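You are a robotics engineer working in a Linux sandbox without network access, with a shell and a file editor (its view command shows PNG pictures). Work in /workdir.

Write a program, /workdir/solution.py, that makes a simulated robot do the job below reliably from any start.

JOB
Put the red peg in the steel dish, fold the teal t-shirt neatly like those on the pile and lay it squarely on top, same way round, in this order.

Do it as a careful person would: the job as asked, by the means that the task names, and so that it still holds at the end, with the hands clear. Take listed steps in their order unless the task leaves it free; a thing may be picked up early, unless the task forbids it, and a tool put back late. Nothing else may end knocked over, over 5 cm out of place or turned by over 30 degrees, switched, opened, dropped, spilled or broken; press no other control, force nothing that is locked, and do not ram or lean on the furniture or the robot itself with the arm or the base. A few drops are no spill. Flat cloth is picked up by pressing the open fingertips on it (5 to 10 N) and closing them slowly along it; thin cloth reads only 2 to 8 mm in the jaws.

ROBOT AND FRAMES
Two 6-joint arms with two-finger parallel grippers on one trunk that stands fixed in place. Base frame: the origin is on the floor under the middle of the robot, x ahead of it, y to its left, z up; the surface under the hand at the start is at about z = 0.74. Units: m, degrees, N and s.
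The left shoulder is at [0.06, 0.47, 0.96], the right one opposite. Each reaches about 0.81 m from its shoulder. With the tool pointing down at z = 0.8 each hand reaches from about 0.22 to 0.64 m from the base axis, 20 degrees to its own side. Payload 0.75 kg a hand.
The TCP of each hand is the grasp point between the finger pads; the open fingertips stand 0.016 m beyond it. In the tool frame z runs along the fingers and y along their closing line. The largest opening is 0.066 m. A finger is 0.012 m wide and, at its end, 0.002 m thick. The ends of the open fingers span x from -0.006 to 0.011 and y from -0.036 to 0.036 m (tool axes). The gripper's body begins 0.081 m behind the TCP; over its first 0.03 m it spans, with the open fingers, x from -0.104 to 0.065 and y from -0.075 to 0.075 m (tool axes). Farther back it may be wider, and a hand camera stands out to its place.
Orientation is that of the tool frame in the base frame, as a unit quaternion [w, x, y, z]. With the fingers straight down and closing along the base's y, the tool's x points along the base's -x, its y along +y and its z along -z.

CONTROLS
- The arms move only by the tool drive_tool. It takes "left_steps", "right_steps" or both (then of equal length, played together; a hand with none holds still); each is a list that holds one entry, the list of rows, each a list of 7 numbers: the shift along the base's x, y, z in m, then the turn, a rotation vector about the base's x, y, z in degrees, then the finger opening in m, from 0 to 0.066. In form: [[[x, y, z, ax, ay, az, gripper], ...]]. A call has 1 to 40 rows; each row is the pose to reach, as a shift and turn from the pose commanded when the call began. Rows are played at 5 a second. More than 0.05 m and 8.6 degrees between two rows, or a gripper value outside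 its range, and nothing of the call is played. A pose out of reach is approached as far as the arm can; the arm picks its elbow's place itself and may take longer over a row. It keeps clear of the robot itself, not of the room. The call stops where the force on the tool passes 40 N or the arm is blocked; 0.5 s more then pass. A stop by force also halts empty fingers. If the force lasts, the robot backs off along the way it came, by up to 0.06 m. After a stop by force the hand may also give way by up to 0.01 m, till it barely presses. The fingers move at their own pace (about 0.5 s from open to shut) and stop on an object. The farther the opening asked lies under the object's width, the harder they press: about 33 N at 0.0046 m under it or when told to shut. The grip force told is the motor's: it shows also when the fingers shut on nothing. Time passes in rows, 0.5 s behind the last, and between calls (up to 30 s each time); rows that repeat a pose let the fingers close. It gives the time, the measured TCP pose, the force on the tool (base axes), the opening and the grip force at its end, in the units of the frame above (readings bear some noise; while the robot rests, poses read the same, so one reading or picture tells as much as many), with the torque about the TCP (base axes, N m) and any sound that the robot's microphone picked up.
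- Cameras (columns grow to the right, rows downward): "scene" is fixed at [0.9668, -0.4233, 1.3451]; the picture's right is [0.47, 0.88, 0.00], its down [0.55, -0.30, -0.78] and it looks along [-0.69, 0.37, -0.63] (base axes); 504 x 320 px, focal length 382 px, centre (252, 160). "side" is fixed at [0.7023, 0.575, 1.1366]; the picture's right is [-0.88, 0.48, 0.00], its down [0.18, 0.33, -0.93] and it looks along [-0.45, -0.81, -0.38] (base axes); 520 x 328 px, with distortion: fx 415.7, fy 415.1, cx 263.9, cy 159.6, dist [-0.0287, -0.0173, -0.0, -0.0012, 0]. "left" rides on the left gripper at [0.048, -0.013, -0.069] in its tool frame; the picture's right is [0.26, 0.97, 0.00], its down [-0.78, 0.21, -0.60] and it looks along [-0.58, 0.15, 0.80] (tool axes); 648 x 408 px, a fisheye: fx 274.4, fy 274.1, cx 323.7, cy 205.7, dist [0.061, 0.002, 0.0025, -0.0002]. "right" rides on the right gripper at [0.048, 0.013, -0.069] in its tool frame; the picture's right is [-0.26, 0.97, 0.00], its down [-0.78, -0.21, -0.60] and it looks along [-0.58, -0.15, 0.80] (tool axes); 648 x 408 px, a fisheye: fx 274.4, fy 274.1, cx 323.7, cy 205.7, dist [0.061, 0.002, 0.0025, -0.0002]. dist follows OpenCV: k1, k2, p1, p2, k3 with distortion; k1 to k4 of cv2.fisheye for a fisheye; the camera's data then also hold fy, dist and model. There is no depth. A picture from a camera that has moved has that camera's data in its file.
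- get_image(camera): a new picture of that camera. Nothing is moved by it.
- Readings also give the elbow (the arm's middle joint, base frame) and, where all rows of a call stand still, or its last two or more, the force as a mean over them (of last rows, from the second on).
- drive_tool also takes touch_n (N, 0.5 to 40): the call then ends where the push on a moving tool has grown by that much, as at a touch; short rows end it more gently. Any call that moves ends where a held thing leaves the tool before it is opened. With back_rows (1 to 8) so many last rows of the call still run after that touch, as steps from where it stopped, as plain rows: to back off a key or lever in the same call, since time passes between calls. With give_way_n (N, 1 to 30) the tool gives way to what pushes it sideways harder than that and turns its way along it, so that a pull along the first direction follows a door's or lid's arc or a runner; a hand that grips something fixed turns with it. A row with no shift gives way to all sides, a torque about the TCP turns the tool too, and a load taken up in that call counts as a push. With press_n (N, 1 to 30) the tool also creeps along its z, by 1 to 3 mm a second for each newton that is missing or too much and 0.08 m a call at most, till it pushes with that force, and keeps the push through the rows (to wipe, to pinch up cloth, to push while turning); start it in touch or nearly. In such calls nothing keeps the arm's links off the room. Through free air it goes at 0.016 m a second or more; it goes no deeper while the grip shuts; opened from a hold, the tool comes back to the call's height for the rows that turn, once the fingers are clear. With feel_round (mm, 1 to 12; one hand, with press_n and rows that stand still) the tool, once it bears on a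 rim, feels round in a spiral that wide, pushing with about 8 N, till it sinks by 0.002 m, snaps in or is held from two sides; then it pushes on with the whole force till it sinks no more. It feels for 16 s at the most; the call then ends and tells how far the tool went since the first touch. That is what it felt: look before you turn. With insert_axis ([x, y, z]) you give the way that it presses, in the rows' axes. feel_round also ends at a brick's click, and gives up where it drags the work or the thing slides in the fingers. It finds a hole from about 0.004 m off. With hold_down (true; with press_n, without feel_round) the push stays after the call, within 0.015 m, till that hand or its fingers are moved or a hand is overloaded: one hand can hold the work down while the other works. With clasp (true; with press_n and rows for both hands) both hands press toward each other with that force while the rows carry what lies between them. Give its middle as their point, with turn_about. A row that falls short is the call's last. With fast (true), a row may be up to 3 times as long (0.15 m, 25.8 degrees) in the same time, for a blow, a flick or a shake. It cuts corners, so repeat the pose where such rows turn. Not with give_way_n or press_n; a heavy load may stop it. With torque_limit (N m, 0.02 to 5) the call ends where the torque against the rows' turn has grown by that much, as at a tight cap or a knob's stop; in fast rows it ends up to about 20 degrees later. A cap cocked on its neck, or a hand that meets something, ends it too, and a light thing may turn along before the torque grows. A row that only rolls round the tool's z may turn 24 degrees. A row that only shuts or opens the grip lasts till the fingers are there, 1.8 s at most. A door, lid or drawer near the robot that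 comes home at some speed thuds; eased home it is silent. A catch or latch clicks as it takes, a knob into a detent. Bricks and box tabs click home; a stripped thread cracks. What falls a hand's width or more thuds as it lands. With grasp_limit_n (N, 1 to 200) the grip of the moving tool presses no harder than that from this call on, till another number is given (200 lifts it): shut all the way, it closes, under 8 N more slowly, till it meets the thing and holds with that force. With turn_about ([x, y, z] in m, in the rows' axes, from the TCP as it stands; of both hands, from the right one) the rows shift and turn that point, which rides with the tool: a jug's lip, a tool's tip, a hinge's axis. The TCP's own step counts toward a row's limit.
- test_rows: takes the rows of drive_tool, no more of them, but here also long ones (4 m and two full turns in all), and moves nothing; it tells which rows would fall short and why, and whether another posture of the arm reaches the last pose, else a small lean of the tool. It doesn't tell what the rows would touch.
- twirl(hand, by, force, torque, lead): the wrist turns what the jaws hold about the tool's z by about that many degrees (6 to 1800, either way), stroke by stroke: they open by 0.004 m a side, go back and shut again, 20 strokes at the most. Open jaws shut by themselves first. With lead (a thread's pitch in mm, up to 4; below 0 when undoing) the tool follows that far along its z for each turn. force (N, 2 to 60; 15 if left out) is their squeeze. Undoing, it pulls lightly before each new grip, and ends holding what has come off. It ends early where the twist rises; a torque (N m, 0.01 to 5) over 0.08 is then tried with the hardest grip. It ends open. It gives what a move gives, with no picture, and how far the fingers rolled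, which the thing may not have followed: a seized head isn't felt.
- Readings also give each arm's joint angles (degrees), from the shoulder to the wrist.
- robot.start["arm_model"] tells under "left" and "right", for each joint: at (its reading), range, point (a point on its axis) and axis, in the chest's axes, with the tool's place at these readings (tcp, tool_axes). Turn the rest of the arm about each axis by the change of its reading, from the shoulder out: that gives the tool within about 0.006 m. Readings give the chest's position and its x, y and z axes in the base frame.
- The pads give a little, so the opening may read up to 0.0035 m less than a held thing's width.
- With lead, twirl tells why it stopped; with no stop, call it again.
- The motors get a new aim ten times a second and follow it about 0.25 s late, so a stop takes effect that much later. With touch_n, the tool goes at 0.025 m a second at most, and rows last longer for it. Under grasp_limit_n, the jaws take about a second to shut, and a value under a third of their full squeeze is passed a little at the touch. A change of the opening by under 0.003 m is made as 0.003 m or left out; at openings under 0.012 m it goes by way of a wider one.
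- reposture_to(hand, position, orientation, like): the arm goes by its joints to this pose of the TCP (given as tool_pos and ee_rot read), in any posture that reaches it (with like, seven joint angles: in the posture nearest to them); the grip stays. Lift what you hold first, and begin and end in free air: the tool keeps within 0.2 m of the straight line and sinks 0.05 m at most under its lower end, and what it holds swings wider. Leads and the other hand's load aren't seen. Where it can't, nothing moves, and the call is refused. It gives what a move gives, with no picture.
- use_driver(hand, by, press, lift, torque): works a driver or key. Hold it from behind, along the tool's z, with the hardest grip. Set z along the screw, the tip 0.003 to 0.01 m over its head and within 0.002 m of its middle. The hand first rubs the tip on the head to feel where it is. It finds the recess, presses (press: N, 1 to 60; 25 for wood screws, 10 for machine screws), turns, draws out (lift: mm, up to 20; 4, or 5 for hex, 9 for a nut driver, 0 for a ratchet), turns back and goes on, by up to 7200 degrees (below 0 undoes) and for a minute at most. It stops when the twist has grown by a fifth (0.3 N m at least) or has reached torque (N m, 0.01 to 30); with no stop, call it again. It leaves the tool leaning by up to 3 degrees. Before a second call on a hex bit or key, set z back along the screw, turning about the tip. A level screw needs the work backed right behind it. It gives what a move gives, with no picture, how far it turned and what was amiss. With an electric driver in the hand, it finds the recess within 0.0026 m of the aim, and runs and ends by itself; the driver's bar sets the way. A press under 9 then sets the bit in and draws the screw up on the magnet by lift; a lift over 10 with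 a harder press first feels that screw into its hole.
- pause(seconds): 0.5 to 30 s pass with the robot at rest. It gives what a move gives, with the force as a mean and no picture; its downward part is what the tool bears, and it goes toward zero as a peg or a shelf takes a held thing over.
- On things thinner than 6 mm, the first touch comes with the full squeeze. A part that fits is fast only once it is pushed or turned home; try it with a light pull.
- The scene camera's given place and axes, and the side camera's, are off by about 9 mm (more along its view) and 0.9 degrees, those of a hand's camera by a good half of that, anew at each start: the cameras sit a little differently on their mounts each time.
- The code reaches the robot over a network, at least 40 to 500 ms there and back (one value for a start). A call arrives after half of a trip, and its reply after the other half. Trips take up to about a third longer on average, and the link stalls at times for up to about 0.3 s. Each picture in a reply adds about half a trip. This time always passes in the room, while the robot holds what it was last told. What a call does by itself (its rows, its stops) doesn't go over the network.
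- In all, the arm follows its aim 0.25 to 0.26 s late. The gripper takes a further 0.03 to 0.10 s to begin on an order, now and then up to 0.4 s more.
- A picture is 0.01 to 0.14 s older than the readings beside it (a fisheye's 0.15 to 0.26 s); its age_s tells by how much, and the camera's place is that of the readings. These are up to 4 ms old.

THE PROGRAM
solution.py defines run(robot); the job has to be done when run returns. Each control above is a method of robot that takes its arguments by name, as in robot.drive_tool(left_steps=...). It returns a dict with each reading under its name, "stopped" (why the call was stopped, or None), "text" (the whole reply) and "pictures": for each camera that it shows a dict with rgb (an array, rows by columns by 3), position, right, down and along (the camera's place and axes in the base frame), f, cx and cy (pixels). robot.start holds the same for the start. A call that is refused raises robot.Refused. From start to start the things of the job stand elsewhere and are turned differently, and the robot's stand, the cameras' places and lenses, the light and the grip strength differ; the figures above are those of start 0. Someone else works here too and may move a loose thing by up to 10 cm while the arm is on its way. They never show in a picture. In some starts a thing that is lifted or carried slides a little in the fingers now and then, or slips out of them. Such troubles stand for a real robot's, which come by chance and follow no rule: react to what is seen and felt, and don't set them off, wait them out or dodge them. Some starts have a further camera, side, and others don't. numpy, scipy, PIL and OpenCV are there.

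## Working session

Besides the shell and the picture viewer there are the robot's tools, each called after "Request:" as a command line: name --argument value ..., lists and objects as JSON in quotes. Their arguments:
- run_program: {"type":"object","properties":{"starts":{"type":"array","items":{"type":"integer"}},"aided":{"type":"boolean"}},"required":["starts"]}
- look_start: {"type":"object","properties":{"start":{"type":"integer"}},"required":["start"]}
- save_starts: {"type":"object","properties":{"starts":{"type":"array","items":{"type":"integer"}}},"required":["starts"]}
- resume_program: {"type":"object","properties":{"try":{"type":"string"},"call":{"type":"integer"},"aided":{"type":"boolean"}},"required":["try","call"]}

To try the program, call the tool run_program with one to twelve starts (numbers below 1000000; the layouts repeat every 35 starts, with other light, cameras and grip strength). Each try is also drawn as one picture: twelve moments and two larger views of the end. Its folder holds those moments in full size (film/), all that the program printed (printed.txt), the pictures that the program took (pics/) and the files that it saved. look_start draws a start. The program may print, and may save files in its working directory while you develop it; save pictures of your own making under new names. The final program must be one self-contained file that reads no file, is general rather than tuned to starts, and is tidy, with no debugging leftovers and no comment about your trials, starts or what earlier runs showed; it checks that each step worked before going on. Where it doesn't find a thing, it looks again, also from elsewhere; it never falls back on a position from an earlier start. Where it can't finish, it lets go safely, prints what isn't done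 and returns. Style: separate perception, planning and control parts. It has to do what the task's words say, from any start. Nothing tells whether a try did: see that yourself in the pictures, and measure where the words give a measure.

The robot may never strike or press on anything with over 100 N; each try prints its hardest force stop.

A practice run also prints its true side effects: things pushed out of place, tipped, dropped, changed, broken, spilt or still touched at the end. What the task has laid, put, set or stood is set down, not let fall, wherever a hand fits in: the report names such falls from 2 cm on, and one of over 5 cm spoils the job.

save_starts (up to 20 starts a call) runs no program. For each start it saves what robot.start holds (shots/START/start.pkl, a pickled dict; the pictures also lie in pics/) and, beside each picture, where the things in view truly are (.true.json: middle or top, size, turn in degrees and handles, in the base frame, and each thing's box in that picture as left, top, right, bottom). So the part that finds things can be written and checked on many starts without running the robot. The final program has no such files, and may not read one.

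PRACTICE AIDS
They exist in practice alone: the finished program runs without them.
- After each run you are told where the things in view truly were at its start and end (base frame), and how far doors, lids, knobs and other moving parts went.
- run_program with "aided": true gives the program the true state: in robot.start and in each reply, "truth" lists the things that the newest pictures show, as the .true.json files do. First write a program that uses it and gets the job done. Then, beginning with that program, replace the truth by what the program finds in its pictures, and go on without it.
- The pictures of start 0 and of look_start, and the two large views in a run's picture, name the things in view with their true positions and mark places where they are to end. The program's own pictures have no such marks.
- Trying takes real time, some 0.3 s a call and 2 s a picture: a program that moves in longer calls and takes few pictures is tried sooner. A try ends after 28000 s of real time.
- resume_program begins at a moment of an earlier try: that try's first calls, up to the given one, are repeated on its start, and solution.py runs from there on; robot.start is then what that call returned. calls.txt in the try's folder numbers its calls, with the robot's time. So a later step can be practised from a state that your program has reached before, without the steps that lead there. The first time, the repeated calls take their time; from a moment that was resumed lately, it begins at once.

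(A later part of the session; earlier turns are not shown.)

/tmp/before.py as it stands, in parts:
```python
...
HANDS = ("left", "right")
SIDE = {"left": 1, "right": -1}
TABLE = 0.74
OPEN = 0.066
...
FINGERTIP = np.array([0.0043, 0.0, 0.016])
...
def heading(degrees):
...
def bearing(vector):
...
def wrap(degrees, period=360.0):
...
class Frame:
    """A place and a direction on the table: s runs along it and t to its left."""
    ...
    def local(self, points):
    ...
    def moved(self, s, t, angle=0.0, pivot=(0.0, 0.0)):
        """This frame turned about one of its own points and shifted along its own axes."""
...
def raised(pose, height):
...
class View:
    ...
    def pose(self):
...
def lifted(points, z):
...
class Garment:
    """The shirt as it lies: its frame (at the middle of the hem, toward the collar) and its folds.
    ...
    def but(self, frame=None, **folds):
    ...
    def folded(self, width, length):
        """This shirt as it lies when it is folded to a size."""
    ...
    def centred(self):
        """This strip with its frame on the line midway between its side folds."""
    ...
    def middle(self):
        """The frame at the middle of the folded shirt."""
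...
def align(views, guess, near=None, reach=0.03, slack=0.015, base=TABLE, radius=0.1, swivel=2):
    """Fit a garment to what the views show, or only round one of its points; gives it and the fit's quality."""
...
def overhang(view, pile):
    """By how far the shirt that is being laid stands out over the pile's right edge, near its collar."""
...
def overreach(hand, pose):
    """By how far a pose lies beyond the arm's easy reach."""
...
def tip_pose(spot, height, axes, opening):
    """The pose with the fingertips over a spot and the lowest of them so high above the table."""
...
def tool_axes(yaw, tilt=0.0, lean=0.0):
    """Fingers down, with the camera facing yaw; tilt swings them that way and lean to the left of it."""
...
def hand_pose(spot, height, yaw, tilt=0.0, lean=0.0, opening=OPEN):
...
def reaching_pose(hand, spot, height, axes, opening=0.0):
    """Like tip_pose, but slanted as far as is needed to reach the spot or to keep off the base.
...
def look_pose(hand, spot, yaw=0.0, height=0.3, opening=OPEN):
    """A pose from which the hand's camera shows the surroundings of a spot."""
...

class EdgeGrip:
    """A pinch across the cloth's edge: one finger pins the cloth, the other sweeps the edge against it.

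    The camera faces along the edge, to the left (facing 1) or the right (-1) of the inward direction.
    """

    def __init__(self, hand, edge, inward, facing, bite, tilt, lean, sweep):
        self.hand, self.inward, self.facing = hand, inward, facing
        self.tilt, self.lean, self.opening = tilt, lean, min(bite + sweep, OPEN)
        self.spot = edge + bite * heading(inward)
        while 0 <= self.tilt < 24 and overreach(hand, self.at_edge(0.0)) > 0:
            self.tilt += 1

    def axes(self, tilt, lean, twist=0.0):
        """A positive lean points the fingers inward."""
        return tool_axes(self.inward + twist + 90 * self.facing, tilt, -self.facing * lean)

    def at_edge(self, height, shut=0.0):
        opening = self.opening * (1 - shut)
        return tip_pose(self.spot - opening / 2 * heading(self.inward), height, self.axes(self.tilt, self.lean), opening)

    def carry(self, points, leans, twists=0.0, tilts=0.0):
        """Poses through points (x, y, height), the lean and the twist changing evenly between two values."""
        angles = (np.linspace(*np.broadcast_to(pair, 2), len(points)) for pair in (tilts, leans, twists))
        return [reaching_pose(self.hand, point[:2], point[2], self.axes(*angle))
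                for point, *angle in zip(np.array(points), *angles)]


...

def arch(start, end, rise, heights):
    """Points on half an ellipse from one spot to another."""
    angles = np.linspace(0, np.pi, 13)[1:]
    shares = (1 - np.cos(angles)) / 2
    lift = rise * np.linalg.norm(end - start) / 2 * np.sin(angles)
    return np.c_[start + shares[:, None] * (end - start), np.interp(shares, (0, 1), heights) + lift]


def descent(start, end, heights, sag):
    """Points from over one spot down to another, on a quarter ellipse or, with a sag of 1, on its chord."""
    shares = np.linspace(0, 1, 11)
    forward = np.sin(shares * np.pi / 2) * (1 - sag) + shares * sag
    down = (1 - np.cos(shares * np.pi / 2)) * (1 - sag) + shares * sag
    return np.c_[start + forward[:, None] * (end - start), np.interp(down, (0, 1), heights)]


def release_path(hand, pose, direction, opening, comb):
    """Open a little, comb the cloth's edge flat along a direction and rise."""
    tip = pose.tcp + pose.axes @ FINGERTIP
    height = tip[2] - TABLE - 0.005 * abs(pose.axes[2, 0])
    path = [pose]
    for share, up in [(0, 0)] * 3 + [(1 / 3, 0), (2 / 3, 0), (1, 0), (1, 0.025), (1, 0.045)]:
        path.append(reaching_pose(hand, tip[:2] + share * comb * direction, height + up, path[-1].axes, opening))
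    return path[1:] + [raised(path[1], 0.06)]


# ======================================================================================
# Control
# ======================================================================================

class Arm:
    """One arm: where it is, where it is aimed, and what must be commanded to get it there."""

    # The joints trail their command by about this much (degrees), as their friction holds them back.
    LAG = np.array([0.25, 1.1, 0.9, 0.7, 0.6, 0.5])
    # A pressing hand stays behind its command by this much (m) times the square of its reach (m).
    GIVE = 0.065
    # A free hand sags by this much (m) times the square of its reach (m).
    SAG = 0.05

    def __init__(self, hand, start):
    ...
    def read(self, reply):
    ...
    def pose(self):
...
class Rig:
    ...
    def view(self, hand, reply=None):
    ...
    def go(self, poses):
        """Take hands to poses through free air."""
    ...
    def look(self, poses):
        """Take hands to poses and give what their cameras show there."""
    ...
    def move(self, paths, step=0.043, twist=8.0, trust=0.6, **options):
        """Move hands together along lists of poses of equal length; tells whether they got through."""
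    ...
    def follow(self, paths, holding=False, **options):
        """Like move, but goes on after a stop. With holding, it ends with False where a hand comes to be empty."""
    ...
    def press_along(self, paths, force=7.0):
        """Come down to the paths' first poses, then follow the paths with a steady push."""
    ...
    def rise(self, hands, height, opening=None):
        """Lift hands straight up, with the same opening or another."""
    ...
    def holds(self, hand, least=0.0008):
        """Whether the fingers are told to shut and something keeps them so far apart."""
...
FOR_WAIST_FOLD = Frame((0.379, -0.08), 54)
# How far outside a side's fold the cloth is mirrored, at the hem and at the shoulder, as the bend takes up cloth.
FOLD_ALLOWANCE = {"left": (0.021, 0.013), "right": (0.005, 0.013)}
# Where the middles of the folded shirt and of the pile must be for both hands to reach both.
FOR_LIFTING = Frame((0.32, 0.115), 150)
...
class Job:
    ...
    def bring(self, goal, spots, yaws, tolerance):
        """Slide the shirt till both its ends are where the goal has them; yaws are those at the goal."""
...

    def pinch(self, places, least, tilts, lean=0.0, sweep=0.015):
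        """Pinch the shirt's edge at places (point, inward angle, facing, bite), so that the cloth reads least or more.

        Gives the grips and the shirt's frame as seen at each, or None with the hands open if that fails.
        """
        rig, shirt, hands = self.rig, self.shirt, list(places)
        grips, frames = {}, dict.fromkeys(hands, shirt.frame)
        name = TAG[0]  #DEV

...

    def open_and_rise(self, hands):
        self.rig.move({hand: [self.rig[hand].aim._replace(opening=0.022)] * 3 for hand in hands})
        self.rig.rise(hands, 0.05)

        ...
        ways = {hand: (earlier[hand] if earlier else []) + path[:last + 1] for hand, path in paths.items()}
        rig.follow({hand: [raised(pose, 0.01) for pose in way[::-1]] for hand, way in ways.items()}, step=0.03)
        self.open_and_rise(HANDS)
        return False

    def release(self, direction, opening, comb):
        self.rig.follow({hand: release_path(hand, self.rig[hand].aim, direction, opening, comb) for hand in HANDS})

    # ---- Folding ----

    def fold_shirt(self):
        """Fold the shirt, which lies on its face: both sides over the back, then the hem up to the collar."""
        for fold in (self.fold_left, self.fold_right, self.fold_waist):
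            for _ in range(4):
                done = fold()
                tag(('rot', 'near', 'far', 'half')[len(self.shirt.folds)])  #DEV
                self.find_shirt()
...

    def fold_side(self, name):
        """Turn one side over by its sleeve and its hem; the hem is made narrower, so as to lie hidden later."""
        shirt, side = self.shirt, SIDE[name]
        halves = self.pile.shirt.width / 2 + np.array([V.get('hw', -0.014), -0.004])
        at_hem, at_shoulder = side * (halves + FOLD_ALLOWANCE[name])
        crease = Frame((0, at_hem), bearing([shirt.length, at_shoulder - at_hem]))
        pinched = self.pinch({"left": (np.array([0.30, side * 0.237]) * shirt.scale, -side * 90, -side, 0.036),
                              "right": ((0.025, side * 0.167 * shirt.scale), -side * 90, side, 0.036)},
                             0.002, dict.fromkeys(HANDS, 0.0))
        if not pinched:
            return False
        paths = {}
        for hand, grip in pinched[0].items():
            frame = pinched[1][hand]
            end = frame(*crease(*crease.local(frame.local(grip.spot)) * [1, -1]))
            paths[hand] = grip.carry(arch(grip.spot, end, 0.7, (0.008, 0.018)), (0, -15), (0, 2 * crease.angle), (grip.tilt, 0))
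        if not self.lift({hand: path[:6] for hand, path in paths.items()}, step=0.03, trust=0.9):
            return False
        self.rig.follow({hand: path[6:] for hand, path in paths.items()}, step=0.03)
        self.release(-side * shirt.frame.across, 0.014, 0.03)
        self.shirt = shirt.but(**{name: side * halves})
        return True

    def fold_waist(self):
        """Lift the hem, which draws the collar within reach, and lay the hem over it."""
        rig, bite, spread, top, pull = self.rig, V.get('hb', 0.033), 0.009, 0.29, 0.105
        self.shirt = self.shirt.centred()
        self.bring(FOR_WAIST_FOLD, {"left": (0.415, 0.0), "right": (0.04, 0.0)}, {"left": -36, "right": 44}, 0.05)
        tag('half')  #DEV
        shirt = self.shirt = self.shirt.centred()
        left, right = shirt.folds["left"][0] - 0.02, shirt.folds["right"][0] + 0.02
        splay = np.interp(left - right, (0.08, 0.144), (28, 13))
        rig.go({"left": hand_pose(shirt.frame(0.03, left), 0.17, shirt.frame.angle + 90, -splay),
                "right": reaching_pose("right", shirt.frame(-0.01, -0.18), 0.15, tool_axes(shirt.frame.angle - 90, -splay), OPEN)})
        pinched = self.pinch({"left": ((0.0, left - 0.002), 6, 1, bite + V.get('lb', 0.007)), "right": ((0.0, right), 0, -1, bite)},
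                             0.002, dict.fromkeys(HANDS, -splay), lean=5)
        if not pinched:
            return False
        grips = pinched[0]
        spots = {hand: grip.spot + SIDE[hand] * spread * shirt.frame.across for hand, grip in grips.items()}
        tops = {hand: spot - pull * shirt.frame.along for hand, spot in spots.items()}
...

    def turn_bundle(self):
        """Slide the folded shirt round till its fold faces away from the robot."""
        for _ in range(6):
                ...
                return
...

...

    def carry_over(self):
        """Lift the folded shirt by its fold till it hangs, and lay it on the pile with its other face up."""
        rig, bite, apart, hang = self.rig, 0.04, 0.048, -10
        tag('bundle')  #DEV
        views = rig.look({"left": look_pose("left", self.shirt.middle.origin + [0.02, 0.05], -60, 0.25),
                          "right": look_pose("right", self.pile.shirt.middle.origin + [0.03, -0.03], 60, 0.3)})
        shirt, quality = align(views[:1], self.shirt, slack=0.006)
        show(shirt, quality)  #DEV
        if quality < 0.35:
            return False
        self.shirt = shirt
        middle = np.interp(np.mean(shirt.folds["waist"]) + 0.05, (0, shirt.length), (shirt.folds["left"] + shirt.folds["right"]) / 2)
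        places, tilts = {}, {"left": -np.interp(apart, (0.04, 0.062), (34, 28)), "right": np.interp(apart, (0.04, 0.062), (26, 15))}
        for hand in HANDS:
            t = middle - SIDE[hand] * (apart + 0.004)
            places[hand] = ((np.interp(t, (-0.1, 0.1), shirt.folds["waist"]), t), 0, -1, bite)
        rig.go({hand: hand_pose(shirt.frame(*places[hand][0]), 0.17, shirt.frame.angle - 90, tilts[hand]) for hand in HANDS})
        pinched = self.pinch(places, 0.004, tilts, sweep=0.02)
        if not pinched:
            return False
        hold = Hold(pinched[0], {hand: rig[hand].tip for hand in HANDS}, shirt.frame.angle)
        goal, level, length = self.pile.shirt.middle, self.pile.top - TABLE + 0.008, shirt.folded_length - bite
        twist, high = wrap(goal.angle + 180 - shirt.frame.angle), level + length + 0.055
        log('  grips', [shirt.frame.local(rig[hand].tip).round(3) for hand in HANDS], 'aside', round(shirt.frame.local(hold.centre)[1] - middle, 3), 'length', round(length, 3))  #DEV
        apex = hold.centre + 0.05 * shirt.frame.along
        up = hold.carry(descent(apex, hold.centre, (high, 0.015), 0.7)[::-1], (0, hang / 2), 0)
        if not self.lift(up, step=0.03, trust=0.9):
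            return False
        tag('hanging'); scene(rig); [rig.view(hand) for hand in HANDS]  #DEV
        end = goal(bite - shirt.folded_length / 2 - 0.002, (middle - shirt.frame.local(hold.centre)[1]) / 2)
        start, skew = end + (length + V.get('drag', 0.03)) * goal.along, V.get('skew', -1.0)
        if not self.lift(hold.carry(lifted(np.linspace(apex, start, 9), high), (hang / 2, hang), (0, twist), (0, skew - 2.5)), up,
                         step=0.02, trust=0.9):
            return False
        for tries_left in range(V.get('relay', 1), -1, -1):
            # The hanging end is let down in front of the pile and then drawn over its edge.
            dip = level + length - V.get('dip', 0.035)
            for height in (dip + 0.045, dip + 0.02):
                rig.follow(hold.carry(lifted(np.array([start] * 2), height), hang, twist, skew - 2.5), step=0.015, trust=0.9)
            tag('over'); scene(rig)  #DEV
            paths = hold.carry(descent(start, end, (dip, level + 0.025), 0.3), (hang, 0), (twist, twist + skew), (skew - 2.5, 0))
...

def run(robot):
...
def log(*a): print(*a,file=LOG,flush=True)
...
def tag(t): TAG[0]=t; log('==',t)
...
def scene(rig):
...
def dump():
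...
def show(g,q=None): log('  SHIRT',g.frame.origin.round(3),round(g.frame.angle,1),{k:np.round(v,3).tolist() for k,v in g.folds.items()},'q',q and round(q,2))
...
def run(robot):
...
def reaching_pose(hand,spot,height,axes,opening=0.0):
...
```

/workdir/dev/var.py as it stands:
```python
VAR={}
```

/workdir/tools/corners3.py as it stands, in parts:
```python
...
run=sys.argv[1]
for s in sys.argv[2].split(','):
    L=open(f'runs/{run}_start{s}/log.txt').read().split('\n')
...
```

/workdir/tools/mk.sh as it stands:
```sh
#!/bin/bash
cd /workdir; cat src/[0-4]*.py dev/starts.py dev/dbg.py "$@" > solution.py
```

```bash
cd /workdir; cat tools/dry.py; cat dev/dbg.py; head -c 600 dev/starts.py; ls runs | tail -15
```

```text
# offline check: perfect robot, perception stubbed out
import sys,os,pickle,numpy as np,importlib.util,json,glob
from scipy.spatial.transform import Rotation as Rot
class Fake:
    class Refused(Exception): pass
    def __init__(s,k,S):
        s.start=pickle.load(open(f'/workdir/shots/{k}/start.pkl','rb')); s.T={}; s.S=S
        for f in glob.glob(f'/workdir/shots/{k}/pics/*.true.json'):
            for t in json.load(open(f))['things']: s.T[t['name']]=t
        s.r=dict(s.start); s.r['text']=''; s.r['stopped']=None; s.K={h:S.Chain(s.start,h) for h in S.HANDS}
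    def drive_tool(s,left_steps=None,right_steps=None,**kw):
        r=dict(s.r); tr={}
        for h,st in(('left',left_steps),('right',right_steps)):
            q=r[h+'_ee_rot']; R=Rot.from_quat([*q[1:],q[0]]); p=np.array(r[h+'_tool_pos']); tr[h]=[(p,R)]*40
            if st:
                a=np.array(st[0]); n=len(a); assert n<=40
                assert np.linalg.norm(np.diff(np.vstack([np.zeros(3),a[:,:3]]),axis=0),axis=1).max()<=0.05
                tr[h]=[(p+x[:3],Rot.from_rotvec(x[3:6],degrees=True)*R) for x in a]
                j=np.array(r[h+'_joint angles'])[[0,1,3,4,5,6]]
                for p,R in tr[h][::3]+tr[h][-1:]: j=s.K[h].inverse(s.S.Pose(p,R.as_matrix(),0),j)[0]
                r[h+'_joint angles']=np.insert(j,2,0)
                r[h+'_tool_pos']=p.tolist(); q=R.as_quat(); r[h+'_ee_rot']=[q[3],*q[:3]]; r[h+'_width']=max(0.003,a[-1,6])
        B=np.array([[x,y,z] for x,yy in((-0.104,0.04),(-0.07,0.04),(-0.03,0.075),(0,0.075),(0.035,0.075),(0.065,0.035)) for y in(-yy,-yy/2,0,yy/2,yy) for z in(-0.081,-0.105,-0.13,-0.15)]+[[0,y,z] for y in(-.036,.036) for z in(0.016,-0.03)])
        g=min(np.linalg.norm((tr['left'][i][0]+tr['left'][i][1].apply(B))[:,None]-(tr['right'][i][0]+tr['right'][i][1].apply(B)),axis=-1).min() for i in range(n))
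        if g<0.035: s.S.log('  HANDS CLOSE',round(g,3))
        r['clock']+=n*0.2+0.6; s.r=r; return r
    def get_image(s,camera): return {'pictures':s.start['pictures'],'text':''}
    def pause(s,seconds): return s.r
for k in map(int,sys.argv[1].split(',')):
    os.chdir('/tmp'); sp=importlib.util.spec_from_file_location('S','/workdir/solution.py'); S=importlib.util.module_from_spec(sp); sp.loader.exec_module(S)
    f=Fake(k,S); sh=f.T['teal t-shirt']; oc=np.array(sh['own_corners'])[:,:2]; hem=(oc[0]+oc[1])/2
    S.Arm.LAG=np.zeros(6); S.dump=lambda:0; S.find_mount=lambda v:np.zeros(3); S.FAKE=f
    S.calibrate=lambda v,e:(S.Garment(S.Frame(hem,S.bearing(np.array(sh['neck'][:2])-hem)),1.0),1.0)
    S.align=lambda v,g,**k:(g,1.0); S.search=lambda v,g,*a,**k:(g,1.0)
    if os.path.exists('/workdir/tools/stubs.py'): exec(open('/workdir/tools/stubs.py').read())
    S.run(f); t=''; bad={}
    for l in open('/tmp/log.txt').read().split('\n'):
        if l.startswith('=='): t=l
        if l.startswith(('  UNR','  PLA','  TAB','  HAN','  WRI','  ROL')): bad.setdefault((t,*l.split()[:2]),[]).append(l)
    print('start',k,'clock %.0f'%f.r['clock']); [print('  ',k[0],len(b),b[len(b)//2]) for k,b in bad.items()]
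import pickle,time
LOG=open('log.txt','w')
def log(*a): print(*a,file=LOG,flush=True)
BODY=np.array([[x,y,z] for x,yy in((-0.104,0.04),(-0.03,0.075),(0.065,0.075)) for y in(-yy,yy) for z in(-0.081,-0.111)])
PICS=[]; TAG=['']
def tag(t): TAG[0]=t; log('==',t)
def truth(r,name):
    for t in r.get('truth',[]):
        if t['name']==name: return t
_cf=Arm.command_for
def cf(s,pose):
    c=_cf(s,pose); q=s.aim_joints; e=np.linalg.norm(s.chain.forward(q)[0]+s.eye.error(s.aim_jacobian)[:3]-pose.tcp)
    if not hasattr(s,'n'): s.n=0
    s.n+=(e>0.006 or abs(q[5])>168)
    if s.n>12: return c
    if e>0.006 or q[1]>67.5 or q[2]<12: log('  UNREACHABLE',s.hand,np.round(pose.tcp,3),round(e,3),q.round())
    if abs(q[4])<15: log('  WRIST',s.hand,np.round(pose.tcp,3),q.round())
    if abs(q[5])>168: log('  ROLL',s.hand,np.round(pose.tcp,3),q.round())
    B=pose.tcp+BODY@pose.axes.T
    if ((B[:,0]<0.162)&(B[:,2]<0.905)).any(): log('  PLATE',s.hand,np.round(pose.tcp,3))
    if B[:,2].min()<0.755: log('  TABLE',s.hand,np.round(pose.tcp,3))
    return c
Arm.command_for=cf
JL=[]; ROWS={}; _rf=Arm.rows_for
def rf(s,poses):
    r=_rf(s,poses); ROWS[s.hand].append(r); return r
Arm.rows_for=rf
_mv=Rig.move; NCALL=[0]
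def mv(s,paths,**kw):
    pre={h:tuple(s[h].reading) for h in paths}
    for h in paths: ROWS[h]=[]
    ok=_mv(s,paths,**kw); r=s.reply
    for h in paths:
        a=s[h]; log(f"t={r['clock']:.1f} {h} tip {np.round(a.tip,3)} err {np.round((a.pose.tcp-a.aim.tcp)*1000)} dR {np.round(turn_between(a.aim.axes,a.pose.axes),1)} F {a.force} w {r[h+'_width']}")
    for h in paths: JL.append((h,kw.get('press_n',0),ok,s[h].joints,s[h].aim_joints,s[h].lag.copy(),s[h].jacobian[2],pre[h],ROWS[h]))
    ex=[l for l in r['text'].split('\n') if l and not l.startswith(('clock','left_','right_','chest','left joints','right joints','stops so far'))and 'stops so far' not in l]
    if ex or not ok: log('  !!',ok,r['stopped'],ex)
    return ok
Rig.move=mv
_vw=Rig.view
def vw(s,hand,reply=None):
    v=_vw(s,hand,reply); PICS.append((TAG[0],hand,v if TAG[0]=='cal' else pack(v))); sh=truth(s.shown,'teal t-shirt')
    if sh and str(sh)!=getattr(s,'lastsh',''): s.lastsh=str(sh); log('  truth',{k:x for k,x in sh.items() if k not in('name','corners','box')})
    return v
Rig.view=vw
def scene(rig):
    r=rig.robot.get_image(camera='scene')
    if 'pictures' in r: PICS.append((TAG[0],'scene',r['pictures']['scene']))
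def pack(v):
    if isinstance(v,dict): return v
    p=v.pose; A=v.lens_axes@p.axes.T
    return dict(rgb=v.rgb,position=v.cast(np.zeros(3))[0],right=A[0],down=A[1],along=A[2],f=v.focal[0],fy=v.focal[1],cx=v.centre[0],cy=v.centre[1],dist=v.distortion,model='fisheye',clear=np.packbits(v.clear),
            raw=dict(reading=tuple(v.reading),jacobian=v.jacobian,lens=v.lens,lens_axes=v.lens_axes,values=v.eye.values,mount=v.eye.mount))
def dump():
    P=pickle.Pickler(open('pics.pkl','wb')); P.fast=True; P.dump([(t,h,pack(v)) for t,h,v in PICS]); del P; pickle.dump(JL,open('joints.pkl','wb'))
def show(g,q=None): log('  SHIRT',g.frame.origin.round(3),round(g.frame.angle,1),{k:np.round(v,3).tolist() for k,v in g.folds.items()},'q',q and round(q,2))
def which(robot):
    return min(STARTS,key=lambda k:np.abs(np.array(STARTS[k])-robot.start['left_tool_pos']).sum())
_run=run
def run(robot):
    import traceback
    try: main(robot)
    except Exception:
        log(traceback.format_exc()); print('EXC',traceback.format_exc().split('\n')[-2])
    finally: dump()
def report(j):
    f=lambda F:F and (F.origin.round(3).tolist(),round(F.angle))
    log('  THINGS peg',f(j.peg),'dish',f(j.dish),'pile',j.pile and (f(j.pile.shirt.middle),np.round([j.pile.shirt.width,j.pile.shirt.folded_length,j.pile.top],3)))
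def main(robot):
    V.update(VAR.get(which(robot),{})); log(V); _run(robot)
_rp=reaching_pose
def reaching_pose(hand,spot,height,axes,opening=0.0):
    p=_rp(hand,spot,height,axes,opening); d=np.linalg.norm((p.tcp+p.axes@FINGERTIP)[:2]-spot)
    if d>0.003: log('  UNREACHED',hand,np.round(spot,3),round(height,3),round(d,3))
    return p
STARTS={0: [0.3469, 0.0693, 0.9928], 1: [0.3468, 0.0726, 1.0203], 2: [0.3503, 0.0504, 0.9745], 3: [0.2788, 0.0801, 1.054], 4: [0.3472, 0.0653, 0.9766], 5: [0.3195, 0.1537, 1.0236], 6: [0.2854, 0.0528, 1.0471], 7: [0.3387, 0.1024, 0.9903], 8: [0.3422, 0.0919, 1.0206], 9: [0.2789, 0.0816, 1.0642], 10: [0.3334, 0.1193, 1.0125], 11: [0.3466, 0.0721, 0.9772], 12: [0.3401, 0.1005, 1.0434], 13: [0.284, 0.0589, 1.0501], 14: [0.3474, 0.0699, 1.0056], 15: [0.3358, 0.1119, 1.0131], 16: [0.2803, 0.0748, 1.0675], 17: [0.285, 0.0529, 1.0643], 18: [0.2782, 0.0835, 1.0711], 19: [0.2838, 0.0586, 1.0581], 20: [024_start21
024_start22
024_start23
025_start0
025_start24
025_start25
025_start26
025_start27
025_start28
025_start29
025_start30
025_start31
025_start32
025_start33
025_start34
```

```bash
cd /workdir; cp -r src src_old25; tools/mk.sh dev/var.py; cp solution.py /tmp/before.py
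python3 - <<'EOF'
import re
p='/workdir/src/20_plan.py'; s=open(p).read()
a=s.index('class EdgeGrip:'); 
new='''def arch(start, end, rise, heights):
    """Points on half an ellipse from one spot to another."""
    angles = np.linspace(0, np.pi, 13)[1:]
    shares = (1 - np.cos(angles)) / 2
    lift = rise * np.linalg.norm(end - start) / 2 * np.sin(angles)
    return np.c_[start + shares[:, None] * (end - start), np.interp(shares, (0, 1), heights) + lift]


def descent(start, end, heights, sag):
    """Points from over one spot down to another, on a quarter ellipse or, with a sag of 1, on its chord."""
    shares = np.linspace(0, 1, 11)
    forward = np.sin(shares * np.pi / 2) * (1 - sag) + shares * sag
    down = (1 - np.cos(shares * np.pi / 2)) * (1 - sag) + shares * sag
    return np.c_[start + forward[:, None] * (end - start), np.interp(down, (0, 1), heights)]


def release_path(hand, pose, direction, opening, comb=0.03):
    """Open a little, comb the cloth's edge flat along a direction and rise."""
    tip = pose.tcp + pose.axes @ FINGERTIP
    height = tip[2] - TABLE - 0.005 * abs(pose.axes[2, 0])
    path = [pose]
    for share, up in [(0, 0)] * 3 + [(1 / 3, 0), (2 / 3, 0), (1, 0), (1, 0.025), (1, 0.045)]:
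        path.append(reaching_pose(hand, tip[:2] + share * comb * direction, height + up, path[-1].axes, opening))
    return path[1:] + [raised(path[1], 0.06)]


def part(paths, first, last=None):
    return {hand: path[first:last] for hand, path in paths.items()}


# A pinch in the shirt's frame: a point of the edge, the angle that leads inward from it, whether the
# camera faces to the left (1) or the right (-1) of that, how much cloth is taken, the hand's tilt and
# lean, and how far outside the edge the outer finger comes down.
Pinch = namedtuple("Pinch", "point inward facing bite tilt lean sweep", defaults=(0.0, 0.0, 0.015))


class EdgeGrip:
    """A pinch across the cloth's edge: one finger pins the cloth, the other sweeps the edge against it."""

    def __init__(self, hand, frame, pinch, deeper):
        self.hand, self.frame, self.inward, self.facing = hand, frame, frame.angle + pinch.inward, pinch.facing
        self.tilt, self.lean, self.opening = pinch.tilt, pinch.lean, min(pinch.bite + deeper + pinch.sweep, OPEN)
        self.spot = frame(*pinch.point) + (pinch.bite + deeper) * heading(self.inward)
        while 0 <= self.tilt < 24 and overreach(hand, self.at_edge(0.0)) > 0:
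            self.tilt += 1

    def axes(self, tilt, lean, twist=0.0):
        """A positive lean points the fingers inward."""
        return tool_axes(self.inward + twist + 90 * self.facing, tilt, -self.facing * lean)

    def at_edge(self, height, shut=0.0):
        opening = self.opening * (1 - shut)
        return tip_pose(self.spot - opening / 2 * heading(self.inward), height, self.axes(self.tilt, self.lean), opening)

    def carry(self, points, leans, twists=0.0, tilts=None):
        """Poses through points (x, y, height); each angle is one value or changes evenly between two."""
        pairs = (self.tilt if tilts is None else tilts, leans, twists)
        angles = (np.linspace(*np.broadcast_to(pair, 2), len(points)) for pair in pairs)
        return [reaching_pose(self.hand, point[:2], point[2], self.axes(*angle))
                for point, *angle in zip(np.array(points), *angles)]


class SideFold:
    """The turning over of one side of the shirt, by its sleeve and its hem."""

    # The strip is kept narrower than the pile, most of all at the hem, which is to lie hidden.
    INSET = (0.014, 0.004)
    # The cloth is mirrored so far outside the fold, at the hem and at the shoulder, as the bend takes up cloth.
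    ALLOWANCE = {"left": (0.021, 0.013), "right": (0.005, 0.013)}
    BITE = 0.036

    def __init__(self, shirt, name, width):
        side, halves = SIDE[name], width / 2 - np.array(self.INSET)
        at_hem, at_shoulder = side * (halves + self.ALLOWANCE[name])
        self.crease = Frame((0, at_hem), bearing([shirt.length, at_shoulder - at_hem]))
        self.pinches = {"left": Pinch(np.array([0.30, side * 0.237]) * shirt.scale, -side * 90, -side, self.BITE),
                        "right": Pinch((0.025, side * 0.167 * shirt.scale), -side * 90, side, self.BITE)}
        self.direction = -side * shirt.frame.across
        self.result = shirt.but(**{name: side * halves})

    def over(self, grips):
        paths = {}
        for hand, grip in grips.items():
            end = grip.frame(*self.crease(*self.crease.local(grip.frame.local(grip.spot)) * [1, -1]))
            paths[hand] = grip.carry(arch(grip.spot, end, 0.7, (0.008, 0.018)),
                                     (0, -15), (0, 2 * self.crease.angle), (grip.tilt, 0))
        return paths


class WaistFold:
    """The lifting of the strip's hem, which draws the collar within reach, and its way over the collar."""

    BITE, SPREAD, HEIGHT, PULL = 0.033, 0.009, 0.29, 0.105

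    def __init__(self, shirt, length):
        self.shirt, self.fold = shirt, shirt.length - length
        frame, left, right = shirt.frame, shirt.folds["left"][0] - 0.02, shirt.folds["right"][0] + 0.02
        tilt = -np.interp(left - right, (0.08, 0.144), (28, 13))
        self.approach = {"left": hand_pose(frame(0.03, left), 0.17, frame.angle + 90, tilt),
                         "right": reaching_pose("right", frame(-0.01, -0.18), 0.15, tool_axes(frame.angle - 90, tilt), OPEN)}
        self.pinches = {"left": Pinch((0.0, left - 0.002), 6, 1, self.BITE + 0.007, tilt, 5),
                        "right": Pinch((0.0, right), 0, -1, self.BITE, tilt, 5)}

    def _taut(self, grip):
        return grip.spot + SIDE[grip.hand] * self.SPREAD * self.shirt.frame.across

    def _top(self, grip):
        return self._taut(grip) - self.PULL * self.shirt.frame.along

    def up(self, grips):
        return {hand: grip.carry(descent(self._top(grip), self._taut(grip), (self.HEIGHT, 0.014), 0.0)[::-1], (grip.lean, 0))
                for hand, grip in grips.items()}

    def over(self, grips, frame):
        """The cloth, now lying in a frame, is let down till it hangs from the fold, then swung over without slack."""
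        half = np.linalg.norm(self._taut(grips["left"]) - self._taut(grips["right"])) / 2
        twist, radius, paths = wrap(frame.angle - self.shirt.frame.angle), self.fold - self.BITE, {}
        for hand, grip in grips.items():
            t = SIDE[hand] * half - 0.008
            swing = descent(frame(self.fold - 0.015, t), frame(self.fold + radius - 0.05, t), (radius, 0.028), 0.25)
            points = np.r_[np.linspace(np.r_[self._top(grip), self.HEIGHT], swing[0], 4)[:-1], swing]
            paths[hand] = grip.carry(points, (0, -10), (0, twist + (8 if hand == "left" else 0)))
        return paths


class Laying:
    """The lifting of the folded shirt by its fold till it hangs, and its way onto the pile with the other face up.

    The hanging end is let down in front of the pile and drawn over its edge. A skew (degrees) of the
    line between the hands steers that end sideways.
    """

    BITE, APART, LEAN, ROLL = 0.04, 0.052, -10, -2.5
    TILTS = {"left": -32, "right": 22}
    FIRST_SKEW = -1.0

    def __init__(self, shirt, pile):
        self.shirt, self.goal, self.inward = shirt, pile.shirt.middle, shirt.frame.angle
        self.twist = wrap(self.goal.angle + 180 - self.inward)
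        self.length, self.level = shirt.folded_length - self.BITE, pile.top - TABLE + 0.008
        self.high, self.dip = self.level + self.length + 0.055, self.level + self.length - 0.035
        self.middle = np.interp(np.mean(shirt.folds["waist"]) + 0.05, (0, shirt.length),
                                (shirt.folds["left"] + shirt.folds["right"]) / 2)
        self.pinches, self.approach = {}, {}
        for hand, tilt in self.TILTS.items():
            t = self.middle - SIDE[hand] * self.APART
            point = (np.interp(t, (-0.1, 0.1), shirt.folds["waist"]), t)
            self.pinches[hand] = Pinch(point, 0, -1, self.BITE, tilt, sweep=0.02)
            self.approach[hand] = hand_pose(shirt.frame(*point), 0.17, self.inward - 90, tilt)
        self.skew = self.FIRST_SKEW
        self.grips = self.centre = self.half = self.apex = self.start = self.end = None

    def take(self, grips, tips):
        """Plan on from the grips and from where the fingertips have come to be."""
        self.grips, self.centre = grips, (tips["left"] + tips["right"])[:2] / 2
        self.half = np.linalg.norm(tips["left"][:2] - self.centre) + 0.005
        self.apex = self.centre + 0.05 * self.shirt.frame.along
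        aside = self.middle - self.shirt.frame.local(self.centre)[1]
        self.end = self.goal(self.BITE - self.shirt.folded_length / 2 - 0.002, aside / 2)
        self.start = self.end + (self.length + 0.03) * self.goal.along

    def _carry(self, points, leans, twists, rolls=0.0):
        """Paths that take the middle between the hands through points; a positive roll lifts the left hand."""
        turns, slopes = (np.linspace(*np.broadcast_to(pair, 2), len(points)) for pair in (twists, rolls))
        arms = self.half * np.c_[heading(self.inward - 90 + turns).T, np.radians(slopes)]
        return {hand: grip.carry(points + SIDE[hand] * arms, leans, twists) for hand, grip in self.grips.items()}

    def up(self):
        return self._carry(descent(self.apex, self.centre, (self.high, 0.015), 0.7)[::-1], (0, self.LEAN / 2), 0)

    def across(self):
        return self._carry(lifted(np.linspace(self.apex, self.start, 9), self.high),
                           (self.LEAN / 2, self.LEAN), (0, self.twist), (0, self.skew + self.ROLL))

    def lowered(self, margin):
        return self._carry(lifted(np.array([self.start] * 2), self.dip + margin), self.LEAN, self.twist, self.skew + self.ROLL)

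    def down(self):
        return self._carry(descent(self.start, self.end, (self.dip, self.level + 0.025), 0.3),
                           (self.LEAN, 0), (self.twist, self.twist + self.skew), (self.skew + self.ROLL, 0))

    def back_up(self):
        return self._carry(descent(self.start, self.end, (self.high, self.level + 0.03), 0.0)[::-1],
                           (0, self.LEAN), self.twist, (0, self.skew + self.ROLL))

    def steer(self, miss):
        """Make up for how far the collar's end has come to lie to the right."""
        self.skew = np.clip(self.skew + 330 * miss, -12, 12)
'''
open(p,'w').write(s[:a]+new+'\n')

p='/workdir/src/40_job.py'; s=open(p).read()
def between(a,b,new):
    global s
    i=s.index(a); j=s.index(b,i); s=s[:i]+new+s[j:]
between('# How far outside a side','# Where the middles of the folded','')
between('    def pinch(self','    def open_and_rise','''    def pinch(self, pinches, least):
        """Pinch the shirt's edge so that the cloth reads least or more; gives the grips, or None with the hands open."""
        rig, shirt, hands = self.rig, self.shirt, list(pinches)
        grips, frames = {}, dict.fromkeys(hands, shirt.frame)
        name = TAG[0]  #DEV
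        for deeper, share in ((0.0, 1.0), (0.006, 0.75), (0.012, 0.4)):
            tag(name + ' hover')  #DEV
            hovers = {hand: EdgeGrip(hand, frames[hand], pinches[hand], deeper).at_edge(0.045 + shirt.thickness) for hand in hands}
            views = rig.look({hand: pose._replace(opening=OPEN) for hand, pose in hovers.items()})
            fits = {hand: align([view], shirt, pinches[hand].point, 0.015, 0.003) for hand, view in zip(hands, views)}
            for hand, (seen, quality) in fits.items(): log('  local', hand, ((seen.frame(*pinches[hand].point) - shirt.frame(*pinches[hand].point)) * 1000).round(), round(quality, 2))  #DEV
            if min(quality for _, quality in fits.values()) < 0.2:
                break
            frames.update({hand: seen.frame for hand, (seen, _) in fits.items()})
            grips.update({hand: EdgeGrip(hand, frames[hand], pinches[hand], deeper) for hand in hands})
            rig.move({hand: grips[hand].at_edge(0.02 + shirt.thickness) for hand in hands})
            rig.press_along({hand: [grips[hand].at_edge(0.006 + shirt.thickness / 5, shut) for shut in np.linspace(0, 1, 9)]
                             for hand in hands}, 7)
            tag(name + ' pinch'); [rig.view(hand) for hand in hands]  #DEV
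            hands = [hand for hand in hands if not rig.holds(hand, least * share)]
            if not hands:
                return grips
            log('  MISSED', hands)  #DEV
            self.open_and_rise(hands)
        self.open_and_rise(HANDS)
        return None

''')
between('    def release(self','    # ---- Folding','''    def release(self, direction, opening):
        self.rig.follow({hand: release_path(hand, self.rig[hand].aim, direction, opening) for hand in HANDS})

''')
between('    def fold_side(self','    def turn_bundle','''    def fold_side(self, name):
        fold = SideFold(self.shirt, name, self.pile.shirt.width)
        grips = self.pinch(fold.pinches, 0.002)
        if not grips:
            return False
        paths = fold.over(grips)
        if not self.lift(part(paths, 0, 6), step=0.03, trust=0.9):
            return False
        self.rig.follow(part(paths, 6), step=0.03)
        self.release(fold.direction, 0.014)
        self.shirt = fold.result
        return True

    def fold_waist(self):
        rig, size = self.rig, (self.pile.shirt.width, self.pile.shirt.folded_length)
        self.shirt = self.shirt.centred()
        self.bring(FOR_WAIST_FOLD, {"left": (0.415, 0.0), "right": (0.04, 0.0)}, {"left": -36, "right": 44}, 0.05)
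        tag('half')  #DEV
        shirt = self.shirt = self.shirt.centred()
        fold = WaistFold(shirt, size[1])
        rig.go(fold.approach)
        grips = self.pinch(fold.pinches, 0.002)
        if not grips:
            return False
        paths = fold.up(grips)
        if not self.lift(part(paths, 0, 5), step=0.03):
            return False
        rig.follow(part(paths, 5), step=0.03, trust=0.9)
        tag('half lifted'); scene(rig)  #DEV
        frame = find_drawn([rig.view(hand) for hand in HANDS], shirt, fold.HEIGHT)
        paths = fold.over(grips, frame)
        rig.follow(part(paths, 0, 9), step=0.03)
        tag('half over'); scene(rig); [rig.view(hand) for hand in HANDS]  #DEV
        rig.follow(part(paths, 9), step=0.03)
        tag('half landed'); scene(rig); [rig.view(hand) for hand in HANDS]; log('  LAND', [frame.local(rig[hand].tip).round(3) for hand in HANDS], 'slant', [round(np.degrees(np.arcsin(rig[hand].pose.axes[:2, 2] @ frame.along))) for hand in HANDS])  #DEV
        self.release(frame.along, 0.016)
        rig.go({"left": hand_pose((0.38, 0.22), 0.25, -160), "right": hand_pose((0.42, -0.15), 0.25, -36)})
        self.shirt = Garment(frame, shirt.scale).folded(*size)
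        return True

''')
between('    def carry_over(self','def run(robot)','''    def carry_over(self):
        """Take the folded shirt from the table to the pile; gives False, with the shirt on the table, if that fails."""
        rig = self.rig
        tag('bundle')  #DEV
        views = rig.look({"left": look_pose("left", self.shirt.middle.origin + [0.02, 0.05], -60, 0.25),
                          "right": look_pose("right", self.pile.shirt.middle.origin + [0.03, -0.03], 60, 0.3)})
        shirt, quality = align(views[:1], self.shirt, slack=0.006)
        show(shirt, quality)  #DEV
        if quality < 0.35:
            return False
        self.shirt = shirt
        laying = Laying(shirt, self.pile)
        rig.go(laying.approach)
        grips = self.pinch(laying.pinches, 0.004)
        if not grips:
            return False
        laying.take(grips, {hand: rig[hand].tip for hand in HANDS})
        log('  grips', [shirt.frame.local(rig[hand].tip).round(3) for hand in HANDS], 'aside', round(shirt.frame.local(laying.centre)[1] - laying.middle, 3), 'length', round(laying.length, 3))  #DEV
        if not self.lift(laying.up(), step=0.03, trust=0.9):
            return False
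        tag('hanging'); scene(rig); [rig.view(hand) for hand in HANDS]  #DEV
        if not self.lift(laying.across(), laying.up(), step=0.02, trust=0.9):
            return False
        miss = self.draw_onto_pile(laying)
        if abs(miss) > 0.011 and all(map(rig.holds, HANDS)):
            laying.steer(miss)
            rig.follow(laying.back_up(), step=0.03, trust=0.9)
            self.draw_onto_pile(laying)
        self.release(-laying.goal.along, 0.024)
        return True

    def draw_onto_pile(self, laying):
        """Lay the hanging shirt down without letting go; gives how far to the right its collar's end is seen to lie."""
        rig = self.rig
        for margin in (0.045, 0.02):
            rig.follow(laying.lowered(margin), step=0.015, trust=0.9)
        tag('over'); scene(rig)  #DEV
        paths = laying.down()
        rig.follow(part(paths, 0, 7), step=0.02)
        tag('midlay'); [rig.view(hand) for hand in HANDS]  #DEV
        rig.follow(part(paths, 7), step=0.02)
        tag('laying'); scene(rig); rig.view('left')  #DEV
        out = overhang(rig.view("right"), self.pile)
        log('  OVERHANG', out and round(out, 3), 'skew', round(laying.skew, 1))  #DEV
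        return 0.0 if out is None else out - 0.002


''')
open(p,'w').write(s)

p='/workdir/src/10_see.py'; s=open(p).read()
s=s.rstrip('\n')+'''


def find_drawn(views, strip, drawn):
    """The frame of a strip whose hem has been lifted, by its collar, which has been drawn along by about so far."""
    collar = (0.44 * strip.scale, 0.0)
    fits = [align(views, strip.but(strip.frame.moved(-drawn - more, 0)), collar, 0.03, 0.003, radius=0.11)
            for more in (-0.03, 0, 0.03)]
    show(*max(fits, key=lambda pair: pair[1]))  #DEV
    return max(fits, key=lambda pair: pair[1])[0].centred().frame


'''
open(p,'w').write(s)
EOF
grep -n "V.get" src/*.py; python3 -c "
import numpy as np
print(np.interp(0.048,(0.04,0.062),(34,28)), np.interp(0.048,(0.04,0.062),(26,15)))"; cat tools/stubs.py
```

```text
31.818181818181817 22.0
def _F(n,off=0): t=f.T[n]; return S.Frame(t['centre'],t['yaw']+off)
S.find_peg=lambda *a,**k:_F('red peg'); S.find_dish=lambda *a,**k:_F('steel dish')
S.find_pile=lambda *a,**k:S.Pile(S.Garment(_F('folded orange t-shirt',90).moved(-0.3375,0),1.0).folded(0.189,0.229),0.80)
S.align=lambda v,g,*a,**k:(g,1.0)
S.find_dish.score=1
_n=[0]
def _al(v,g,*a,**k): _n[0]+=1; return g,1.0+1e-4*_n[0]
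S.align=_al
_fp=S.find_pile
S.find_pile=lambda v,s,known=None:known or _fp()
_st={'peg':None}
_put=S.Job.set_peg_down
def _p(j,h): _put(j,h); _st['peg']=j.dish
S.Job.set_peg_down=_p
S.find_peg=lambda *a,**k:_st['peg'] or _F('red peg')
_h=S.Rig.holds
S.Rig.holds=lambda s,h,least=0:s[h].aim.opening<0.001
_ov=iter([0.03,-0.05,0.0,0,0,0,0])
S.overhang=lambda *a:next(_ov)
```

```bash
cd /workdir; tools/mk.sh dev/var.py; sed 's/"left": -32, "right": 22/"left": -31.818181818181817, "right": 22/' solution.py > /tmp/after.py
python3 - <<'EOF'
s=open('/workdir/tools/dry.py').read()
s=s.replace("'/workdir/solution.py'","sys.argv[2]").replace("        r=dict(s.r); tr={}","        r=dict(s.r); tr={}; REC.append((left_steps,right_steps,kw))").replace("class Fake:","REC=[]\nclass Fake:")
s+="\npickle.dump(REC,open(sys.argv[2]+'.rec','wb'))\n"
open('/workdir/tools/dryrec.py','w').write(s)
EOF
python3 tools/dryrec.py 0,7,21 /tmp/before.py; python3 tools/dryrec.py 0,7,21 /tmp/after.py
python3 - <<'EOF'
import pickle,numpy as np
a=pickle.load(open('/tmp/before.py.rec','rb')); b=pickle.load(open('/tmp/after.py.rec','rb'))
print(len(a),len(b)); m=0
for x,y in zip(a,b):
    assert x[2]==y[2]
    for i in(0,1):
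        assert (x[i] is None)==(y[i] is None)
        if x[i]: m=max(m,np.abs(np.array(x[i])-np.array(y[i])).max())
print(m)
EOF
```

```text
Done.
start 0 clock 290
Done.
start 7 clock 290
Done.
start 21 clock 292
Done.
start 0 clock 290
Done.
start 7 clock 290
Done.
start 21 clock 292
402 402
4.440892098500626e-16
```

```bash
cd /workdir; sed -i '/^V = {}  #DEV/d' src/40_job.py; sed -i 's/^import pickle,time$/import pickle,time\nV={}/' dev/dbg.py; tools/mk.sh dev/var.py; python3 tools/dry.py $(seq -s, 0 34) | grep -v '^Done' | tr '\n' ';'
cat > tools/final.sh <<'EOF'
#!/bin/bash
cd /workdir; cat src/[0-4]*.py | grep -v '#DEV' > solution.py
EOF
chmod +x tools/final.sh; tools/final.sh; python3 -m pyflakes solution.py; awk 'length>125' solution.py; wc -l solution.py
```

```text
start 0 clock 290;start 1 clock 286;start 2 clock 290;start 3 clock 290;start 4 clock 291;start 5 clock 286;start 6 clock 290;start 7 clock 290;start 8 clock 292;start 9 clock 286;start 10 clock 285;start 11 clock 288;start 12 clock 289;start 13 clock 287;start 14 clock 288;start 15 clock 289;start 16 clock 291;start 17 clock 290;start 18 clock 288;start 19 clock 289;start 20 clock 286;start 21 clock 292;start 22 clock 285;start 23 clock 286;start 24 clock 289;start 25 clock 287;start 26 clock 291;start 27 clock 290;start 28 clock 287;start 29 clock 290;start 30 clock 288;   == midlay 3   ROLL left [ 0.246 -0.081  0.875] [ 70.  32.  85.   6.  31. 169.];start 31 clock 287;start 32 clock 289;start 33 clock 291;start 34 clock 290;        return self.but(self.frame.moved(0, at_hem, bearing([self.length, at_shoulder - at_hem])), left=halves, right=-halves)
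        return self._carry(lifted(np.array([self.start] * 2), self.dip + margin), self.LEAN, self.twist, self.skew + self.ROLL)
            rows.append(np.r_[row.tcp - origin.tcp, turn_between(origin.axes, row.axes), np.clip(pose.opening, 0, OPEN)].tolist())
            hovers = {hand: EdgeGrip(hand, frames[hand], pinches[hand], deeper).at_edge(0.045 + shirt.thickness) for hand in hands}
        views = [rig.look({"right": look_pose("right", pile.shirt.middle.origin + [0.02, 0], yaw, 0.32)})[0] for yaw in (70, 0)]
1572 solution.py
python3.13: No module named pyflakes
```

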